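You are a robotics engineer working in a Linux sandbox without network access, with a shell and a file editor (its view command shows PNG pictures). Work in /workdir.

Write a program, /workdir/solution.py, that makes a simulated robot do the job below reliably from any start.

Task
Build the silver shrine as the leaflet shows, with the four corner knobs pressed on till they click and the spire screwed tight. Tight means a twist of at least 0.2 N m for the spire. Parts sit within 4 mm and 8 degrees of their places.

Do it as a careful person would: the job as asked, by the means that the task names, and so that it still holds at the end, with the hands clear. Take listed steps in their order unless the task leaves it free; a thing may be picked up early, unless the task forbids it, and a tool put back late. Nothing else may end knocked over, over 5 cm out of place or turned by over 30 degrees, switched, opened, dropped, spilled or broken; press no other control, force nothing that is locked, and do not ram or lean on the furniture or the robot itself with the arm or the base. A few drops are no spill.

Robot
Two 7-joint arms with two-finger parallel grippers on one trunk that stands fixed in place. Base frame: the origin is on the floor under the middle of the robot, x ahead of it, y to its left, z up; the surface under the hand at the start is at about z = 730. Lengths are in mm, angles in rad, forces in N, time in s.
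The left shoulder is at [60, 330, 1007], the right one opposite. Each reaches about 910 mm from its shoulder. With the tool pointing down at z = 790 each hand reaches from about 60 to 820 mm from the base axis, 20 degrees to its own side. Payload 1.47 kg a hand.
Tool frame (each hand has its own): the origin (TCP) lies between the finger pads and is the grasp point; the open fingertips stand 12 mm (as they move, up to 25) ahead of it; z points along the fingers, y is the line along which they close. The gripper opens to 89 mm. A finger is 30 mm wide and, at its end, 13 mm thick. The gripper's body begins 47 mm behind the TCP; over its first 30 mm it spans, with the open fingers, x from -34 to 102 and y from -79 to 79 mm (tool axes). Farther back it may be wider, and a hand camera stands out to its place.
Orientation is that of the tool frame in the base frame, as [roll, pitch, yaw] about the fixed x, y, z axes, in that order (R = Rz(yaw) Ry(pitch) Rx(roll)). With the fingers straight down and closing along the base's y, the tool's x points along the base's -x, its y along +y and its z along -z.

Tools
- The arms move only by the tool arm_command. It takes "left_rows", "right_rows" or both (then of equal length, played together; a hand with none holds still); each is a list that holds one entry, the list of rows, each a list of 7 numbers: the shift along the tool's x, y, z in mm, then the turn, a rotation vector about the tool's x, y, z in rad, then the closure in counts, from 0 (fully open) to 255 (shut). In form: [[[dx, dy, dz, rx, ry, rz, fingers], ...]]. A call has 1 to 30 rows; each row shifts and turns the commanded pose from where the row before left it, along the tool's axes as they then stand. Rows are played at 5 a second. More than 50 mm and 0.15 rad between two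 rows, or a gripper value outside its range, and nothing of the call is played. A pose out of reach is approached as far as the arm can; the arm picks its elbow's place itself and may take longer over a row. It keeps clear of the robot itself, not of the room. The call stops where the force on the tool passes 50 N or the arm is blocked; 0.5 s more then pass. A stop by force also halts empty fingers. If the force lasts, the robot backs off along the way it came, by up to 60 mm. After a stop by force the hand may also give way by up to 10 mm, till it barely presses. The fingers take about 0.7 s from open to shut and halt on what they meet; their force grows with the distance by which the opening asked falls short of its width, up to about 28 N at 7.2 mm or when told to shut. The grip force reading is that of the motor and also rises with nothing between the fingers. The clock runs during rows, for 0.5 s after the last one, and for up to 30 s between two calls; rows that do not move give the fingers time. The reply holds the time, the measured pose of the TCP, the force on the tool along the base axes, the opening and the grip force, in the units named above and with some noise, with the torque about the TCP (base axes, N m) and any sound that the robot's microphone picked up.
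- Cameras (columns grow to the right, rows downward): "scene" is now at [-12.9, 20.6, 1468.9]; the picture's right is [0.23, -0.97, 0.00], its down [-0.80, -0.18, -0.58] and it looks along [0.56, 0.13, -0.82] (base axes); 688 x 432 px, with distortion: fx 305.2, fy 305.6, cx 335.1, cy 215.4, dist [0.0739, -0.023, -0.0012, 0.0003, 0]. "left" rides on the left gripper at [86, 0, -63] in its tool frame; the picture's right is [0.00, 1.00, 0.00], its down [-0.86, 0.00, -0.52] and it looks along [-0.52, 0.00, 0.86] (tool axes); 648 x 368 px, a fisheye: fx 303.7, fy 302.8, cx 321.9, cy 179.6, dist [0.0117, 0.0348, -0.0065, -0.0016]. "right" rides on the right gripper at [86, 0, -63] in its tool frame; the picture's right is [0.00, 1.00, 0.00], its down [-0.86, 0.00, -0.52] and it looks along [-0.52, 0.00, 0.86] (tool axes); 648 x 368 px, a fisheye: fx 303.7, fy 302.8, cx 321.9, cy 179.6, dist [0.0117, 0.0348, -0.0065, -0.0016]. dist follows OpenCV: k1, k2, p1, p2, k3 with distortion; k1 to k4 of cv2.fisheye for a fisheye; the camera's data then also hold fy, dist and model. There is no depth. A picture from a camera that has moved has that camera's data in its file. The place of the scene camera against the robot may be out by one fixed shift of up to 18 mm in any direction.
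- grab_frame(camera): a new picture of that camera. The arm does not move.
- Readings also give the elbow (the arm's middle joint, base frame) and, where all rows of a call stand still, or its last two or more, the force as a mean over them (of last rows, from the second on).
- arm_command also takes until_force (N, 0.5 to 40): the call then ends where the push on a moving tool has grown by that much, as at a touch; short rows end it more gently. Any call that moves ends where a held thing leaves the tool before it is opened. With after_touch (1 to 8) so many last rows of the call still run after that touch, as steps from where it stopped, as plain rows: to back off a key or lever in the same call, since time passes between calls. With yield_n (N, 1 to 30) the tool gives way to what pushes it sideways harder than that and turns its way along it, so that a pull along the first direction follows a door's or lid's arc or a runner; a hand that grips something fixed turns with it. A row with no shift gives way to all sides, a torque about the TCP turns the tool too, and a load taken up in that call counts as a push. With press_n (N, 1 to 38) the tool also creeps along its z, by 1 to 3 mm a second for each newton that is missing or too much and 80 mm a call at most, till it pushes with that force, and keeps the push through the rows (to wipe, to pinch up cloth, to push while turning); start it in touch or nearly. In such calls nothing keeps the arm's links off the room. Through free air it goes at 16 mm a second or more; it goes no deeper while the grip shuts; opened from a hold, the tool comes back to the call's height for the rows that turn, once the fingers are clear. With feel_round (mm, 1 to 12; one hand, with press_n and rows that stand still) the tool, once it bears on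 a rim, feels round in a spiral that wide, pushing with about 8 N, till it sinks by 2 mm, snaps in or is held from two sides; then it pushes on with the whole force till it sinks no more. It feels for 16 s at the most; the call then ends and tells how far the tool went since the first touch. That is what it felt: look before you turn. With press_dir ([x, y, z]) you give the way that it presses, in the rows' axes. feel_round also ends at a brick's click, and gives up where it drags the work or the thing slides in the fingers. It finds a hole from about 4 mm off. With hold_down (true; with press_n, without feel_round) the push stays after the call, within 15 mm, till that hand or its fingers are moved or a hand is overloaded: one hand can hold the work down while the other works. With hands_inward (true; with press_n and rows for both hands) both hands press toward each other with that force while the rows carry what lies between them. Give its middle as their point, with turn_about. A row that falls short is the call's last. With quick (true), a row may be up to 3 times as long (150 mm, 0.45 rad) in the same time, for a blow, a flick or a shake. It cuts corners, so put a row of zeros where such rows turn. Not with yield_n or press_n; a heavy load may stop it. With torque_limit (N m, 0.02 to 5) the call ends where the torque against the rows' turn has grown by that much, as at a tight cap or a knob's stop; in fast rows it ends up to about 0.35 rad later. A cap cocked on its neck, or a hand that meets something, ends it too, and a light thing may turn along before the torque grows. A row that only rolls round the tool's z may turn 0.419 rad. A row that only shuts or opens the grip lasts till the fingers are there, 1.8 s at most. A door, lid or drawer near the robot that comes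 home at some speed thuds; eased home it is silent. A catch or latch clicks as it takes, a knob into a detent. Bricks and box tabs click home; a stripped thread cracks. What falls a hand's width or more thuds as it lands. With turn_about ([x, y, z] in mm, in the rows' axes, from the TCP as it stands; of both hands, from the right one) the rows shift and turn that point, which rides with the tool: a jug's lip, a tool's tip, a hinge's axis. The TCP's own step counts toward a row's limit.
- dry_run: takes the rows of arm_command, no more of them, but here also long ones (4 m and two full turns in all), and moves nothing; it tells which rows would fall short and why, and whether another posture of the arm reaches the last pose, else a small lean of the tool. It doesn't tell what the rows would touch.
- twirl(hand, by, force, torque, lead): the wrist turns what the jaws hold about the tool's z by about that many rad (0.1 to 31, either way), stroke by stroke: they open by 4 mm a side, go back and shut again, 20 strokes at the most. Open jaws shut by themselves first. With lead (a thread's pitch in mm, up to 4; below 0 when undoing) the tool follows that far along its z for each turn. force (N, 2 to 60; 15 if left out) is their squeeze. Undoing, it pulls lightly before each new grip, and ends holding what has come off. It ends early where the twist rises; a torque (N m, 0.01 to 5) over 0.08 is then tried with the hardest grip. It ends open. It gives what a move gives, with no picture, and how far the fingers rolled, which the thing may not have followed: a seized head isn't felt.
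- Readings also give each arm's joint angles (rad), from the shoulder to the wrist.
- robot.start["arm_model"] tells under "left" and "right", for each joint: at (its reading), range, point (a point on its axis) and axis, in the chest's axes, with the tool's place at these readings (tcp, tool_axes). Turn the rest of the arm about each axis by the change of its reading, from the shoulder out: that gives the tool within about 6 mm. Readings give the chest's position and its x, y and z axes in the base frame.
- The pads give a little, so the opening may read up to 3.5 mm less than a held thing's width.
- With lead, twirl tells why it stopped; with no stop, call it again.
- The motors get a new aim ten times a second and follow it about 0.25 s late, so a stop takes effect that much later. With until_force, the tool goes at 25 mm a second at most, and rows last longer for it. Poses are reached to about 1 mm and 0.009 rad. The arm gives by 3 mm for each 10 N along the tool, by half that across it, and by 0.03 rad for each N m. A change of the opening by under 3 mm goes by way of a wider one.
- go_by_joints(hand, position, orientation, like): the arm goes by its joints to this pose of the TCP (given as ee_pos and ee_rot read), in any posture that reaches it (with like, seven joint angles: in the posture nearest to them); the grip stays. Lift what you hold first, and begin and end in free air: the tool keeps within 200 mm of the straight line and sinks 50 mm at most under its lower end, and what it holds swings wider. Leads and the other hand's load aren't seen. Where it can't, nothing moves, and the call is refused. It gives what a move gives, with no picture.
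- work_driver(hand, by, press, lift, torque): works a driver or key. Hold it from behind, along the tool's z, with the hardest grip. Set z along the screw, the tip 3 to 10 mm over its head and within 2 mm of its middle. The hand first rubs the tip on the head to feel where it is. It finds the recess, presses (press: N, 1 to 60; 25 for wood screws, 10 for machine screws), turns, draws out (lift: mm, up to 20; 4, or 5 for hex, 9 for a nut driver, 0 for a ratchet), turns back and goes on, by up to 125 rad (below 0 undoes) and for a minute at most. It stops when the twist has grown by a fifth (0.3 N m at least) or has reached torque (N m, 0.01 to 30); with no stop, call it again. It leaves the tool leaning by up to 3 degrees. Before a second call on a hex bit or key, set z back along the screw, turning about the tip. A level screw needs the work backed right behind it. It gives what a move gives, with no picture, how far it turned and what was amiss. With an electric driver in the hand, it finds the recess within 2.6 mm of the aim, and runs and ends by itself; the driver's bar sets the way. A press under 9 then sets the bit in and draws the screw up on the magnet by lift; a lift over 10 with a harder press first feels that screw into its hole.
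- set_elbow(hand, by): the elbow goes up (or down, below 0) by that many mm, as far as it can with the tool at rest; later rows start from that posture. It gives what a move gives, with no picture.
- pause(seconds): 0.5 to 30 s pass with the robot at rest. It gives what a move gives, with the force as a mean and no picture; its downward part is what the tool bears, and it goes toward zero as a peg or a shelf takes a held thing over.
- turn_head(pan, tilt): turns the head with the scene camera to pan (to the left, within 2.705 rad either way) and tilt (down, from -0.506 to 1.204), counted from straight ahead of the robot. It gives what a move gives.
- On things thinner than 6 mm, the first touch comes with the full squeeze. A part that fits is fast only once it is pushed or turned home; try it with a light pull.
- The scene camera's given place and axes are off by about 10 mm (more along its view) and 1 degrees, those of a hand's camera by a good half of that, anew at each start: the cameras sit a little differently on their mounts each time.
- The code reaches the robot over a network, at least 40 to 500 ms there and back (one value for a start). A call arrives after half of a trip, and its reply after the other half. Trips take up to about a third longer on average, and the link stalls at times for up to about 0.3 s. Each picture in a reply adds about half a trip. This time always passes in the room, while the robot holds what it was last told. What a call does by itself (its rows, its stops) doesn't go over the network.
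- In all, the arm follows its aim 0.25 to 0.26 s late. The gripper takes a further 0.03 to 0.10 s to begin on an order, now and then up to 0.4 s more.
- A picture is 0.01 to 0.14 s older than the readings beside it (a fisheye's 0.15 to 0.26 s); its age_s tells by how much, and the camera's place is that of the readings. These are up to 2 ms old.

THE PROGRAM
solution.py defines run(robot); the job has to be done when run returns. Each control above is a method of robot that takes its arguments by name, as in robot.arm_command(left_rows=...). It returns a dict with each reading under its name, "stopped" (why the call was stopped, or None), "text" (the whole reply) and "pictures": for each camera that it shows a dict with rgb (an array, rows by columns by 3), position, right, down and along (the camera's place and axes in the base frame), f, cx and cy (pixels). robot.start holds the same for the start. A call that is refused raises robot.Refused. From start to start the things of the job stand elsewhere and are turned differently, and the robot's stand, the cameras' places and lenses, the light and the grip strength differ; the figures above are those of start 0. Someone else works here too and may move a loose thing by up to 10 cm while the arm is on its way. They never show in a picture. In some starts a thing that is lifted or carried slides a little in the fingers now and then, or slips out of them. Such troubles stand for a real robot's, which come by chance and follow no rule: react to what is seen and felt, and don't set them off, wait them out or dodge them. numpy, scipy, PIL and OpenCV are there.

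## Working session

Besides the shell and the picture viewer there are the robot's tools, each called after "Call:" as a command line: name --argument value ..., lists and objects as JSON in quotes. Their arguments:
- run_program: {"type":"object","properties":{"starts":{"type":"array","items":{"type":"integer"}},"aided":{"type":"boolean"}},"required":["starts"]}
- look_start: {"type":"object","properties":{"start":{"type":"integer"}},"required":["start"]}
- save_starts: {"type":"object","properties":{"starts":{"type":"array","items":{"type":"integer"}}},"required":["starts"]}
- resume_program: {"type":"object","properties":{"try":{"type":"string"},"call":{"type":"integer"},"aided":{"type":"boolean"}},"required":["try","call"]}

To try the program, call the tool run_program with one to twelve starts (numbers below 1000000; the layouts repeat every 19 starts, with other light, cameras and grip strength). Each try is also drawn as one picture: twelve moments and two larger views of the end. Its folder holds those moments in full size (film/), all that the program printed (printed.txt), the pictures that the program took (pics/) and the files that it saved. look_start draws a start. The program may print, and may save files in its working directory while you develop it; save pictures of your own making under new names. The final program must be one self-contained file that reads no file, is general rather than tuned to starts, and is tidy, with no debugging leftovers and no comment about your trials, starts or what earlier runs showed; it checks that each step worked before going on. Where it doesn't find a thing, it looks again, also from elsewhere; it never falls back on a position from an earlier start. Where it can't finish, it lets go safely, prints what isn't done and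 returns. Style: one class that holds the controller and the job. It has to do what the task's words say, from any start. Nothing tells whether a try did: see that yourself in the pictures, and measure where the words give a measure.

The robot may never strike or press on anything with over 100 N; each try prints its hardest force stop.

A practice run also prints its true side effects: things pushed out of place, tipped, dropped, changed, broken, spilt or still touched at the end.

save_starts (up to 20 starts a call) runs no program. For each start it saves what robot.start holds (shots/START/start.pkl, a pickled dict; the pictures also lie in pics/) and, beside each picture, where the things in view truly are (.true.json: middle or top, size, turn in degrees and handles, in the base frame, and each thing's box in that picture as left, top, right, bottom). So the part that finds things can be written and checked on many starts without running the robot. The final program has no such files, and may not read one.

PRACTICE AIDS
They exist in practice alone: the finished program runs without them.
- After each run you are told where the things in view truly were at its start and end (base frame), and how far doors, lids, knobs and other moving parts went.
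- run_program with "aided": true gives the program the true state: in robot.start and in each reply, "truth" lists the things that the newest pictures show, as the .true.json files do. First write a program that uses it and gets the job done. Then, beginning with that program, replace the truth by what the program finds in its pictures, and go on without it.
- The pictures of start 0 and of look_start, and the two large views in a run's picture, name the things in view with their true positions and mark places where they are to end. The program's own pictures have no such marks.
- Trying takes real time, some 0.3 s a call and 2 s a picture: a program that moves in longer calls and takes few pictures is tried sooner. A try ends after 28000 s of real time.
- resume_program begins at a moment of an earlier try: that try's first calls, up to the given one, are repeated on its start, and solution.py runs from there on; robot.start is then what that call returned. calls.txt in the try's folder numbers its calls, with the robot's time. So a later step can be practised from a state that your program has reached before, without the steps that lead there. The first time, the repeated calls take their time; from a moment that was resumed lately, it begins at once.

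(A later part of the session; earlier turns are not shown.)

Call:
run_program --starts '[132,133,143,134,131,130]' --aided true

```text
start 132: the program ran to its end; ended at 1927 s after 1112 calls; force stops 0; side effects: none; picture: runs/031_start132/film.png
truly, at the start (base frame, mm): shrine platform middle [473.0, 23.0, 763.0], turned -164.0 degrees; pillar middle [672.0, -153.0, 820.0], turned -90.0 degrees; pillar middle [672.0, -208.0, 820.0], turned -90.0 degrees; pillar middle [672.0, -263.0, 820.0], turned -90.0 degrees; pillar middle [672.0, -318.0, 820.0], turned -90.0 degrees; railing middle [492.0, -183.0, 772.0], turned -90.0 degrees; railing middle [492.0, -293.0, 772.0], turned -90.0 degrees; red arch middle [682.0, -43.0, 802.0], turned -90.0 degrees; lotus seat middle [632.0, 217.0, 768.0], turned -90.0 degrees; velvet cushion middle [706.0, 112.0, 754.0], turned 153.0 degrees; little vase middle [630.0, 55.0, 769.0], turned -90.0 degrees; little vase middle [684.0, 55.0, 769.0], turned -90.0 degrees; canopy middle [452.0, 298.0, 788.0], turned 105.0 degrees; shrine dome middle [618.0, 353.0, 766.0], turned 170.0 degrees; gable middle [572.0, -183.0, 778.0], turned -90.0 degrees; gable middle [572.0, -293.0, 778.0], turned -90.0 degrees
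truly, at the end (base frame, mm): shrine platform middle [473.0, 23.0, 763.0], turned -164.0 degrees; pillar middle [419.0, -58.0, 836.0], turned -74.0 degrees; pillar middle [562.0, -17.0, 836.0], turned -163.0 degrees; pillar middle [533.0, 83.0, 836.0], turned -164.0 degrees; pillar middle [390.0, 42.0, 836.0], turned -74.0 degrees; railing middle [404.0, -8.0, 788.0], turned -74.0 degrees; railing middle [548.0, 33.0, 788.0], turned -74.0 degrees; red arch middle [490.0, -37.0, 818.0], turned -164.0 degrees; lotus seat middle [479.0, 5.0, 788.0], turned 31.0 degrees; velvet cushion middle [479.0, 6.0, 810.0], turned 173.0 degrees; little vase middle [499.0, 63.0, 791.0], turned -74.0 degrees; little vase middle [430.0, 43.0, 791.0], turned -73.0 degrees; canopy middle [476.0, 13.0, 929.0], turned -164.0 degrees; shrine dome middle [618.0, 353.0, 766.0], turned 170.0 degrees; gable middle [572.0, -183.0, 778.0], turned -90.0 degrees; gable middle [572.0, -293.0, 778.0], turned -90.0 degrees
Trouble: the left hand was stopped on its way: stopped in row 5 (left hand): the held thing left the tool; the commanded pose is now the measured one
Trouble: there is no way to bring the knob to its place
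Trouble: there is no way to bring the knob to its place
Trouble: there is no way to bring the knob to its place
Trouble: there is no way to bring the knob to its place
Trouble: there is no way to bring the knob to its place
Trouble: there is no way to bring the knob to its place
Trouble: there is no way to bring the knob to its place
Trouble: there is no way to bring the knob to its place
Trouble: there is no way to bring the knob to its place
Trouble: there is no way to bring the knob to its place
Trouble: there is no way to bring the knob to its place
Trouble: there is no way to bring the knob to its place
Trouble: there is no way to bring the knob to its place
Not done: knob, gable, dome, spire, spire tight

start 133: the program ran to its end; ended at 1676 s after 1072 calls; force stops 0; side effects: none; picture: runs/031_start133/film.png
truly, at the start (base frame, mm): shrine platform middle [427.0, 142.0, 763.0], turned 178.0 degrees; pillar middle [618.0, -9.0, 820.0], turned -89.0 degrees; pillar middle [619.0, -64.0, 820.0], turned -89.0 degrees; pillar middle [619.0, -119.0, 820.0], turned -89.0 degrees; pillar middle [620.0, -174.0, 820.0], turned -89.0 degrees; railing middle [438.0, -41.0, 772.0], turned -89.0 degrees; railing middle [440.0, -151.0, 772.0], turned -89.0 degrees; red arch middle [627.0, 101.0, 802.0], turned -89.0 degrees; lotus seat middle [573.0, 360.0, 768.0], turned -89.0 degrees; velvet cushion middle [645.0, 271.0, 754.0], turned -69.0 degrees; little vase middle [573.0, 198.0, 769.0], turned -89.0 degrees; little vase middle [627.0, 199.0, 769.0], turned -89.0 degrees; canopy middle [414.0, 387.0, 788.0], turned 128.0 degrees; shrine dome middle [639.0, 511.0, 766.0], turned -144.0 degrees; gable middle [518.0, -40.0, 778.0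], turned -89.0 degrees; gable middle [520.0, -150.0, 778.0], turned -89.0 degrees
truly, at the end (base frame, mm): shrine platform middle [428.0, 142.0, 763.0], turned 178.0 degrees; pillar middle [354.0, 185.0, 836.0], turned -92.0 degrees; pillar middle [351.0, 82.0, 836.0], turned -2.0 degrees; railing middle [352.0, 133.0, 788.0], turned -91.0 degrees; little vase middle [392.0, 175.0, 791.0], turned -107.0 degrees; canopy middle [428.0, 132.0, 929.0], turned 178.0 degrees; shrine dome middle [428.0, 131.0, 943.0], turned -130.0 degrees; gable middle [430.0, 184.0, 911.0], turned -2.0 degrees; gable middle [426.0, 80.0, 911.0], turned 179.0 degrees; corner knob middle [354.0, 185.0, 913.0], turned 157.0 degrees; corner knob middle [501.0, 77.0, 913.0], turned 129.0 degrees; corner knob middle [351.0, 82.0, 913.0], turned -62.0 degrees; corner knob middle [504.0, 181.0, 913.0], turned 179.0 degrees; spire middle [428.0, 132.0, 991.0], turned 123.0 degrees; blue name plate middle [467.0, 655.0, 766.0], turned -90.0 degrees; red name plate middle [515.0, 655.0, 766.0], turned -90.0 degrees
Trouble: there is no way to bring the knob to its place
Trouble: the canopy cannot be held
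Trouble: the canopy cannot be held
Trouble: the canopy cannot be held
Trouble: the canopy cannot be held
Trouble: the canopy cannot be held
Trouble: the canopy cannot be held
Trouble: the canopy cannot be held
Trouble: the canopy cannot be held
Trouble: the canopy cannot be held
Trouble: the canopy cannot be held
Not done: spire tight

start 143: the program ran to its end; ended at 2153 s after 1055 calls; force stops 0; side effects: none; picture: runs/031_start143/film.png
truly, at the start (base frame, mm): shrine platform middle [377.0, 91.0, 763.0], turned 174.0 degrees; pillar middle [572.0, -53.0, 820.0], turned -90.0 degrees; pillar middle [572.0, -108.0, 820.0], turned -90.0 degrees; pillar middle [572.0, -163.0, 820.0], turned -90.0 degrees; pillar middle [572.0, -218.0, 820.0], turned -90.0 degrees; railing middle [392.0, -83.0, 772.0], turned -90.0 degrees; railing middle [392.0, -193.0, 772.0], turned -90.0 degrees; red arch middle [582.0, 57.0, 802.0], turned -90.0 degrees; lotus seat middle [532.0, 317.0, 768.0], turned -90.0 degrees; velvet cushion middle [655.0, 368.0, 747.0], turned 70.0 degrees; little vase middle [530.0, 155.0, 769.0], turned -90.0 degrees; little vase middle [584.0, 155.0, 769.0], turned -90.0 degrees; canopy middle [392.0, 342.0, 788.0], turned -90.0 degrees; shrine dome middle [525.0, 242.0, 766.0], turned -97.0 degrees; gable middle [472.0, -83.0, 778.0], turned -90.0 degrees; gable middle [472.0, -193.0, 778.0], turned -90.0 degrees
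truly, at the end (base frame, mm): shrine platform middle [378.0, 90.0, 763.0], turned 174.0 degrees; pillar middle [307.0, 140.0, 836.0], turned -96.0 degrees; pillar middle [296.0, 36.0, 836.0], turned -6.0 degrees; railing middle [302.0, 88.0, 788.0], turned -96.0 degrees; little vase middle [346.0, 125.0, 791.0], turned -112.0 degrees; canopy middle [376.0, 79.0, 929.0], turned -6.0 degrees; shrine dome middle [376.0, 80.0, 943.0], turned -99.0 degrees; gable middle [382.0, 131.0, 911.0], turned -6.0 degrees; gable middle [370.0, 28.0, 911.0], turned 174.0 degrees; corner knob middle [445.0, 19.0, 913.0], turned -168.0 degrees; corner knob middle [457.0, 123.0, 913.0], turned 154.0 degrees; corner knob middle [307.0, 140.0, 913.0], turned -18.0 degrees; corner knob middle [296.0, 36.0, 913.0], turned -24.0 degrees; spire middle [376.0, 79.0, 985.0], turned -65.0 degrees; blue name plate middle [417.0, 605.0, 766.0], turned -90.0 degrees; red name plate middle [465.0, 605.0, 766.0], turned -90.0 degrees

start 134: the program ran to its end; ended at 915 s after 389 calls; force stops 0; side effects: none; picture: runs/031_start134/film.png
truly, at the start (base frame, mm): shrine platform middle [416.0, 166.0, 763.0], turned -102.0 degrees; pillar middle [623.0, -2.0, 820.0], turned -90.0 degrees; pillar middle [623.0, -57.0, 820.0], turned -90.0 degrees; pillar middle [623.0, -112.0, 820.0], turned -90.0 degrees; pillar middle [623.0, -167.0, 820.0], turned -90.0 degrees; railing middle [443.0, -32.0, 772.0], turned -90.0 degrees; railing middle [443.0, -142.0, 772.0], turned -90.0 degrees; red arch middle [633.0, 108.0, 802.0], turned -90.0 degrees; lotus seat middle [584.0, 368.0, 768.0], turned -90.0 degrees; velvet cushion middle [588.0, 278.0, 754.0], turned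 -90.0 degrees; little vase middle [581.0, 206.0, 769.0], turned -90.0 degrees; little vase middle [635.0, 206.0, 769.0], turned -90.0 degrees; canopy middle [418.0, 439.0, 788.0], turned -117.0 degrees; shrine dome middle [675.0, 484.0, 766.0], turned -128.0 degrees; gable middle [523.0, -32.0, 778.0], turned -90.0 degrees; gable middle [523.0, -142.0, 778.0], turned -90.0 degrees
truly, at the end (base frame, mm): shrine platform middle [416.0, 166.0, 763.0], turned -102.0 degrees; pillar middle [623.0, -2.0, 820.0], turned -90.0 degrees; pillar middle [623.0, -57.0, 820.0], turned -90.0 degrees; pillar middle [623.0, -112.0, 820.0], turned -90.0 degrees; pillar middle [623.0, -167.0, 820.0], turned -90.0 degrees; railing middle [443.0, -32.0, 772.0], turned -90.0 degrees; railing middle [443.0, -142.0, 772.0], turned -90.0 degrees; red arch middle [477.0, 152.0, 818.0], turned -102.0 degrees; lotus seat middle [434.0, 161.0, 788.0], turned 93.0 degrees; velvet cushion middle [467.0, -315.0, 752.0], turned -133.0 degrees; little vase middle [581.0, 206.0, 769.0], turned -90.0 degrees; little vase middle [635.0, 206.0, 769.0], turned -90.0 degrees; canopy middle [418.0, 439.0, 788.0], turned -117.0 degrees; shrine dome middle [675.0, 484.0, 766.0], turned -128.0 degrees; gable middle [523.0, -32.0, 778.0], turned -90.0 degrees; gable middle [523.0, -142.0, 778.0], turned -90.0 degrees
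Trouble: the left hand was stopped on its way: stopped in row 6 (left hand): the held thing left the tool; the commanded pose is now the measured one
Trouble: there is no way to bring the cushion to its place
Trouble: there is no way to bring the cushion to its place
Trouble: there is no way to bring the cushion to its place
Trouble: there is no way to bring the cushion to its place
Trouble: there is no way to bring the cushion to its place
Trouble: there is no way to bring the cushion to its place
Trouble: there is no way to bring the cushion to its place
Trouble: there is no way to bring the cushion to its place
Trouble: there is no way to bring the cushion to its place
Trouble: there is no way to bring the cushion to its place
Not done: cushion, vase, railing, pillar, canopy, knob, gable, dome, spire, spire tight

start 131: the program ran to its end; ended at 1799 s after 1082 calls; force stops 0; side effects: none; picture: runs/031_start131/film.png
truly, at the start (base frame, mm): shrine platform middle [464.0, 121.0, 763.0], turned -92.0 degrees; pillar middle [672.0, -87.0, 820.0], turned -89.0 degrees; pillar middle [673.0, -142.0, 820.0], turned -89.0 degrees; pillar middle [674.0, -197.0, 820.0], turned -89.0 degrees; pillar middle [676.0, -252.0, 820.0], turned -89.0 degrees; railing middle [492.0, -121.0, 772.0], turned -89.0 degrees; railing middle [495.0, -231.0, 772.0], turned -89.0 degrees; red arch middle [679.0, 24.0, 802.0], turned -89.0 degrees; lotus seat middle [622.0, 282.0, 768.0], turned -89.0 degrees; velvet cushion middle [724.0, 386.0, 754.0], turned 57.0 degrees; little vase middle [624.0, 120.0, 769.0], turned -89.0 degrees; little vase middle [678.0, 121.0, 769.0], turned -89.0 degrees; canopy middle [448.0, 323.0, 788.0], turned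 -11.0 degrees; shrine dome middle [643.0, 367.0, 766.0], turned 117.0 degrees; gable middle [572.0, -119.0, 778.0], turned -89.0 degrees; gable middle [575.0, -229.0, 778.0], turned -89.0 degrees
truly, at the end (base frame, mm): shrine platform middle [465.0, 121.0, 763.0], turned -92.0 degrees; pillar middle [427.0, 197.0, 836.0], turned -92.0 degrees; pillar middle [421.0, 47.0, 836.0], turned -92.0 degrees; railing middle [478.0, 196.0, 788.0], turned -2.0 degrees; lotus seat middle [485.0, 120.0, 788.0], turned 134.0 degrees; velvet cushion middle [485.0, 121.0, 810.0], turned 34.0 degrees; little vase middle [434.0, 86.0, 791.0], turned 148.0 degrees; little vase middle [435.0, 158.0, 791.0], turned -137.0 degrees; canopy middle [476.0, 121.0, 929.0], turned 88.0 degrees; shrine dome middle [476.0, 121.0, 943.0], turned 55.0 degrees; gable middle [423.0, 123.0, 911.0], turned -92.0 degrees; gable middle [528.0, 119.0, 911.0], turned -92.0 degrees; corner knob middle [526.0, 44.0, 913.0], turned -10.0 degrees; corner knob middle [531.0, 193.0, 913.0], turned 169.0 degrees; corner knob middle [427.0, 197.0, 913.0], turned 49.0 degrees; corner knob middle [421.0, 47.0, 913.0], turned 86.0 degrees

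start 130: the program ran to its end; ended at 2334 s after 1180 calls; force stops 0; side effects: none; picture: runs/031_start130/film.png
truly, at the start (base frame, mm): shrine platform middle [444.0, -14.0, 763.0], turned -89.0 degrees; pillar middle [667.0, -181.0, 820.0], turned -90.0 degrees; pillar middle [668.0, -236.0, 820.0], turned -90.0 degrees; pillar middle [668.0, -291.0, 820.0], turned -90.0 degrees; pillar middle [668.0, -346.0, 820.0], turned -90.0 degrees; railing middle [487.0, -212.0, 772.0], turned -90.0 degrees; railing middle [488.0, -322.0, 772.0], turned -90.0 degrees; red arch middle [677.0, -71.0, 802.0], turned -90.0 degrees; lotus seat middle [625.0, 189.0, 768.0], turned -90.0 degrees; velvet cushion middle [596.0, -66.0, 754.0], turned -16.0 degrees; little vase middle [624.0, 26.0, 769.0], turned -90.0 degrees; little vase middle [678.0, 26.0, 769.0], turned -90.0 degrees; canopy middle [466.0, 248.0, 788.0], turned 2.0 degrees; shrine dome middle [673.0, 285.0, 766.0], turned 177.0 degrees; gable middle [567.0, -212.0, 778.0], turned -90.0 degrees; gable middle [568.0, -322.0, 778.0], turned -90.0 degrees
truly, at the end (base frame, mm): shrine platform middle [446.0, -15.0, 763.0], turned -89.0 degrees; pillar middle [405.0, -90.0, 836.0], turned -179.0 degrees; pillar middle [405.0, 60.0, 836.0], turned 1.0 degrees; lotus seat middle [465.0, -15.0, 788.0], turned 105.0 degrees; little vase middle [416.0, -51.0, 791.0], turned -134.0 degrees; little vase middle [415.0, 21.0, 791.0], turned -119.0 degrees; canopy middle [458.0, -15.0, 929.0], turned -90.0 degrees; shrine dome middle [458.0, -15.0, 943.0], turned 144.0 degrees; gable middle [406.0, -15.0, 911.0], turned -90.0 degrees; gable middle [510.0, -15.0, 911.0], turned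 -90.0 degrees; corner knob middle [510.0, -89.0, 913.0], turned 8.0 degrees; corner knob middle [509.0, 61.0, 913.0], turned 165.0 degrees; corner knob middle [405.0, 60.0, 913.0], turned 76.0 degrees; corner knob middle [405.0, -90.0, 913.0], turned 68.0 degrees; spire middle [458.0, -15.0, 985.0], turned 15.0 degrees; blue name plate middle [517.0, 455.0, 766.0], turned -90.0 degrees
Trouble: the spire does not get tight
```

```bash
cd /workdir; python3 dev/lg.py 031 22
```

```text
== 031_start130
  (136 242s PLAN seat left cost 1.2 lean 0.00 spare 18 [625 189 761] t0 -> [0. 8.] )
  146 264s   inspect p34 True 0.15 [0.15 0.15] moved [ 1.1 -0.1  0. ] t0 TRUE [ 0.6 -0.4  0. ] t0
  (540 870s PLAN canopy left cost 0.2 lean 0.00 spare 18 [465 248 747] t0 -> [0. 0.] )
  579 935s   hold p82 True 1 0.24 [0. 0. 0.] [0. 0. 0.] TRUE [-0.9 -0.8  0.2] t0
  966 1551s PLAN spire right cost 1.1 lean 0.00 spare 18 [470 139 745] t0 -> STATION 
  (1012 1637s PLAN spire right cost 0.3 lean 0.00 spare 18 [ 519 -497  730] t0 -> [0. 0.] )
  1035 1679s   glance p144 True 0.27 [ 1.4  0.1 -0.2] yaw -0.7
  1044 1692s DUTY spire tight clicks 4
  1044 1692s   brace right 40 cost -0.3 [458.  -93.7 922.4] [0.00 0.89 -0.45] [-0.00 -0.45 -0.89]
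  1068 1739s STOP twirl the grip shut on nothing
  1068 1739s twirl ]; fingers rolled: 0.0; strokes: 0; stopped: the grip shut on nothing
  1140 2169s TROUBLE the spire does not get tight
  1140 2169s DUTY spire tight clicks 4
  1140 2169s   brace left 40 cost -0.3 [457.1  63.5 922.3] [-0.00 -0.89 -0.45] [0.00 0.45 -0.89]
  1171 2314s STOP twirl the twist at the wrist rose to the torque asked for
  1171 2314s twirl ]; fingers rolled: 4.259; strokes: 5; stopped: the twist at the wrist rose to the torque asked for
  1180 2334s END clicks 4 left [] cpu 202 real 4109
== 031_start131
  483 713s PLAN pillar right cost 1.8 lean 0.20 spare 18 [ 675 -251  765] t0 -> [-75.  52.] 
  (523 765s PLAN canopy left cost 0.4 lean 0.00 spare 18 [448 323 745] t0 -> [0. 0.] )
  562 823s   hold p81 True 1 0.29 [-0.5  1.  -0.5] [-0.5  0.5  0.2] TRUE [ 0.  -0.7  0.7] t0
  939 1413s PLAN spire left cost 0.6 lean 0.00 spare 18 [610  35 745] t0 -> STATION 
  (985 1484s PLAN spire left cost 0.3 lean 0.00 spare 18 [655 199 745] t0 -> [0. 0.] )
  1021 1538s DUTY spire tight clicks 4
  1021 1538s   brace left 40 cost -0.3 [477.1 199.9 922.5] [-0.00 -0.89 -0.45] [0.00 0.45 -0.89]
  1073 1780s STOP twirl the twist at the wrist rose to the torque asked for
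  1073 1780s twirl ; fingers rolled: 2.758; strokes: 4; stopped: the twist at the wrist rose to the torque asked for
  1082 1799s END clicks 4 left [] cpu 217 real 2523
== 031_start132
  24 34s mounts 0.18 min 0.09 n 6 [551.7   3.4 745. ] [0. 0. 0.]
  (139 231s PLAN seat left cost 1.4 lean 0.00 spare 18 [632 218 761] t0 -> [0. 8.] )
  149 254s   inspect p34 True 0.13 [0.12 0.15] moved [ 3.1 -0.3 -0. ] t0 TRUE [ 3.3  1.  -0. ] t0
  173 288s   sink False [-0.7  1.6  9.4] calls 7 w 55.5 held TRUE [-1.1  2.8  0.3] t0
  196 332s   hold p39 True 4 0.21 [-5.4 -0.2  1. ] [ 0.  -1.4  0.6] TRUE [ 0.4  1.7 -0.8] t0
  212 361s   sink True [-0.4 -2.1 -0.5] calls 7 w 55.5 held TRUE [ 0.  -2.   0.1] t1
  (233 392s PLAN cushion left cost 0.6 lean 0.00 spare 18 [707 114 745] t0 -> [0. 8.] )
  260 430s   glance p49 True 0.25 [ 0.2  1.6 -0. ] yaw 0.0
  (433 676s PLAN pillar right cost 0.3 lean 0.00 spare 18 [ 672 -207  765] t0 -> [-75.  52.] )
  462 712s   sink True [ 1.4  0.3 21.9] calls 5 w 6.1 held TRUE [ 1.1  0.9 21.7] t0
  (591 882s PLAN canopy left cost 0.5 lean 0.00 spare 18 [452 300 746] t0 -> [0. 0.] )
  630 941s   hold p88 True 1 0.27 [ 1.4 -0.3  1.6] [ 0.1 -0.1 -3.9] TRUE [0.3 0.2 0.5] t0
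  658 988s examine p92 knob loose 0.23 [ 439 -336  747] t19 moved [-1.4 -0.8  5.7] 
  683 1036s examine p98 knob lost 0.10 [755 268 737] t59 moved [0. 0. 0.] 
  (699 1072s PLAN knob right cost 1.7 lean 0.00 spare 18 [ 526 -226  745] t0 -> [-75. -52.] )
  758 1165s found p110 knob [648  17 761] t110;
  (771 1191s PLAN knob left cost 2.8 lean 0.00 spare 8 [644   8 745] t0 -> [75. 52.] )
  795 1235s HEARD thud clicks 1
  795 1235s STOP arm_command stopped in row 5 (left hand): the held thing left the tool; the commanded pose is now the measured one
  795 1235s TROUBLE the left hand was stopped on its way: stopped in row 5 (left hand): the held thing left the tool; the commanded pose is now the measured one
  827 1284s changed p120 4 [[622.0, 7.0, 766.0], [292.0, 10.0, 759.0], [658.0, 13.0, 752.0], [298.0, 49.0, 759.0]]
  840 1302s examine p123 knob loose 0.28 [628   6 754] t87 moved [ -8.8  -3.1 -11.2] 
  840 1302s PLAN knob right cost 3.1 lean -0.20 spare 18 [ 439 -336  747] t19 -> [ 75. -52.] 
  853 1335s   inspect p126 False 0.26 [0.26 0.23 0.28] moved [-1.9 -3.3 -1.6] t0 
  896 1394s PLAN knob right cost 3.8 lean 0.20 spare 18 [ 383 -117  745] t0 -> [-75.  52.] 
  941 1455s NO PLAN [('knob', '[628   6 754] t87')]
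  941 1455s TROUBLE there is no way to bring the knob to its place
  956 1495s examine p139 knob loose 0.27 [628   6 756] t91 moved [ 0.1 -0.   0.5] 
  1112 1927s END clicks 3 left ['knob', 'gable', 'dome', 'spire', 'spire tight'] cpu 401 real 1742
== 031_start133
  (340 504s PLAN railing right cost 0.6 lean 0.00 spare 18 [439 -41 764] t0 -> [75.  0.] )
  362 534s   glance p58 True 0.31 [ 0.1 -1.4  0. ] yaw 0.0
  (533 773s PLAN canopy left cost 0.3 lean 0.00 spare 18 [414 387 745] t0 -> [0. 0.] )
  555 809s   inspect p80 False 0.18 [0.33 0.22 0.02] moved [0. 0. 0.] t0 TRUE? [([444.0, 390.0, 788.0], 0)]
  568 825s found p84 canopy [445 391 746] t0;
  (568 825s PLAN canopy left cost 0.3 lean 0.00 spare 18 [445 391 746] t0 -> [0. 0.] )
  602 878s   hold p90 True 1 0.27 [ 1.2 -0.4  0.1] [ 0.1 -0.1 -0. ] TRUE [ 1.4  0.1 -0. ] t0
  627 921s examine p94 knob loose 0.19 [651 -99 745] t0 moved [-1.1  1.3  5.1] 
  668 1001s examine p103 knob loose 0.32 [565  45 764] t171 moved [-1.2  0.9 -9.1] 
  (748 1130s PLAN knob right cost 2.2 lean 0.00 spare 18 [614  27 745] t0 -> [ 75. -52.] )
  792 1194s NO PLAN [('knob', '[565  45 764] t171')]
  792 1194s TROUBLE there is no way to bring the knob to its place
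  808 1234s PLAN knob left cost 3.3 lean -0.20 spare 18 [564  46 745] t0 -> [75. 52.] 
  839 1281s   glance p125 True 0.27 [-0.1  1.4  0. ] yaw -0.1
  (854 1301s PLAN gable right cost 1.8 lean 0.00 spare 18 [ 521 -150  765] t0 -> [ 0. 52.] )
  886 1353s   sink False [ 1.   1.  11.4] calls 8 w 4.0 held TRUE [-1.7  0.3  0.2] t0
  909 1395s   hold p133 True 4 0.33 [ 1.9 -0.   0.1] [ 0.1 -0.6  0.4] TRUE [0.3 0.  0.1] t0
  (1036 1594s PLAN spire left cost 0.3 lean 0.00 spare 18 [620 435 745] t0 -> [0. 0.] )
  1070 1642s DUTY spire tight clicks 4
  1070 1642s TROUBLE the canopy cannot be held
  1070 1642s DUTY spire tight clicks 4
  1070 1642s TROUBLE the canopy cannot be held
  1070 1642s DUTY spire tight clicks 4
  1070 1642s TROUBLE the canopy cannot be held
  1070 1642s DUTY spire tight clicks 4
  1070 1642s TROUBLE the canopy cannot be held
  1070 1642s DUTY spire tight clicks 4
  1070 1642s TROUBLE the canopy cannot be held
  1072 1676s END clicks 4 left ['spire tight'] cpu 243 real 1554
== 031_start134
  132 274s PLAN seat left cost 2.9 lean -0.20 spare 18 [583 368 761] t0 -> [0. 8.] 
  (186 380s PLAN cushion left cost 0.4 lean 0.00 spare 18 [589 278 745] t0 -> [0. 8.] )
  221 448s   sink False [ 1.3 -0.3  6.7] calls 8 w 44.4 held TRUE [0.1 0.3 6.6] t0
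  223 453s HEARD thud clicks 0
  223 453s STOP arm_command stopped in row 6 (left hand): the held thing left the tool; the commanded pose is now the measured one
  223 453s TROUBLE the left hand was stopped on its way: stopped in row 6 (left hand): the held thing left the tool; the commanded pose is now the measured one
  249 497s changed p46 4 [[441.0, 166.0, 829.0], [366.0, 25.0, 780.0], [354.0, 4.0, 773.0], [342.0, -20.0, 766.0]]
  259 516s examine p49 cushion loose 0.63 [436 162 823] t78 moved [-0.8  3.9 -4.3] TRUE [-0.3 -0.9  0.7] t79
  259 516s NO PLAN [('cushion', '[436 162 823] t78')]
  259 516s TROUBLE there is no way to bring the cushion to its place
  269 548s examine p52 cushion loose 0.62 [436 162 823] t78 moved [ 0.3 -0.1 -0.1] TRUE [-0.1 -1.1  0.6] t79
  269 548s NO PLAN [('cushion', '[436 162 823] t78')]
  269 548s TROUBLE there is no way to bring the cushion to its place
  278 578s examine p55 cushion loose 0.63 [436 162 823] t78 moved [-0.3  0.2  0.2] TRUE [-0.3 -0.8  0.8] t79
  278 578s NO PLAN [('cushion', '[436 162 823] t78')]
  278 578s TROUBLE there is no way to bring the cushion to its place
  287 608s examine p58 cushion loose 0.64 [436 162 823] t77 moved [-0.2  0.2  0.1] TRUE [-0.5 -0.6  0.9] t79
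  287 608s NO PLAN [('cushion', '[436 162 823] t77')]
  287 608s TROUBLE there is no way to bring the cushion to its place
  296 640s examine p61 cushion loose 0.62 [436 162 823] t78 moved [ 0.2 -0.1 -0.3] TRUE [-0.4 -0.7  0.6] t79
  296 640s NO PLAN [('cushion', '[436 162 823] t78')]
  296 640s TROUBLE there is no way to bring the cushion to its place
  305 671s examine p64 cushion loose 0.62 [436 162 823] t78 moved [-0.  -0.   0.2] TRUE [-0.4 -0.8  0.8] t79
  389 915s END clicks 0 left ['cushion', 'vase', 'railing', 'pillar', 'canopy', 'knob', 'gable', 'dome', 'spire', 'spire tight'] cpu 227 real 846
== 031_start143
  (135 277s PLAN seat left cost 1.3 lean 0.00 spare 18 [531 317 761] t0 -> [0. 8.] )
  191 381s examine p39 cushion loose 0.58 [652 369 739] t21 moved [ 0.1 -0.6  1. ] TRUE [-0.1  0.3  0.4] t25
  191 381s PLAN cushion left cost 2.7 lean 0.20 spare 18 [652 369 739] t21 -> [0. 8.] 
  227 444s   sink True [0.1 0.  3. ] calls 7 w 44.8 held TRUE [-0.1 -0.1  0.6] t5
  (541 993s PLAN canopy left cost 0.5 lean 0.00 spare 18 [392 343 745] t0 -> [0. 0.] )
  579 1065s   hold p82 True 1 0.26 [ 1.7  0.6 -0.6] [-0.4 -0.2 -0.5] TRUE [ 0.4 -0.2  0.5] t0
  628 1168s examine p92 knob loose 0.27 [ 404 -281  740] t101 moved [ 1.  -0.1  2.3] 
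  723 1363s PLAN knob left cost 3.3 lean 0.00 spare 8 [ 367 -292  730] t0 -> [-75. -52.] 
  767 1444s PLAN knob right cost 11.9 lean -1.57 spare 18 [ 404 -281  740] t101 -> [-75.  52.] 
  797 1503s   glance p114 False 0.11 [-0.3 -0.6 -0.1] yaw 0.1
  806 1521s REFUSED go_by_joints it found no way there; nothing moved
  (957 1808s PLAN spire left cost 1.9 lean 0.00 spare 8 [624 126 745] t0 -> [0. 0.] )
  989 1865s DUTY spire tight clicks 4
  989 1865s   brace left 10 cost 1.4 [450.3  62.9 922.6] [-0.77 -0.45 -0.45] [0.39 0.23 -0.89]
  1046 2131s STOP twirl the twist at the wrist rose to the torque asked for
  1046 2131s twirl ; fingers rolled: 2.583; strokes: 4; stopped: the twist at the wrist rose to the torque asked for
  1055 2153s END clicks 4 left [] cpu 199 real 2657
```

```bash
cd /workdir; ls; ls src dev runs | head -100; wc -l src/*.py
```

```text
__pycache__
data
dev
final.py
pics
runs
shots
solution.py
src
src_v1
src_v2
start0
dev:
ba.py
base.py
build.sh
cal1.py
cal2.py
cal3.py
cal4.py
col.py
e1.py
e2.py
e3.py
e4.py
e5.py
e6.py
e7.py
ed.py
eng.py
ex.py
ex2.py
fd.py
fz.py
ho.py
k1.py
kb.py
kin.py
learn.py
lf.py
lg.py
m0.py
m1.py
map1.py
map2.py
meas1.py
model15.py
mont.py
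off.py
pf.py
r1.py
r2.py
r3.py
r4.py
r5.py
r6.py
r7.py
r8.py
r9.py
res.py
res.sh
rv.py
sn.py
st.py
t1.py
t2.py
t3.py
t4.py
t5.py
t6.py
t7.py
tail.py
v1.py
v2.py
v3.py
v4.py
x1.py

runs:
002_start2
003_start2
004_start10
005_start1
006_start0
006_start1
006_start2
006_start3
006_start4
006_start5
006_start6
006_start7
006_start8
006_start9
007_start10
007_start11
007_start12
007_start13
007_start14
007_start15
007_start16
007_start17
007_start18
008_start15
009_start15
010_start15
011_start15
012_start15
013_start15
014_start15
015_start15
016_start15
017_start15
   575 src/a_head.py
   215 src/b_move.py
   210 src/c_see.py
   297 src/d_find.py
   232 src/e_plan.py
   372 src/f_job.py
  1901 total
```

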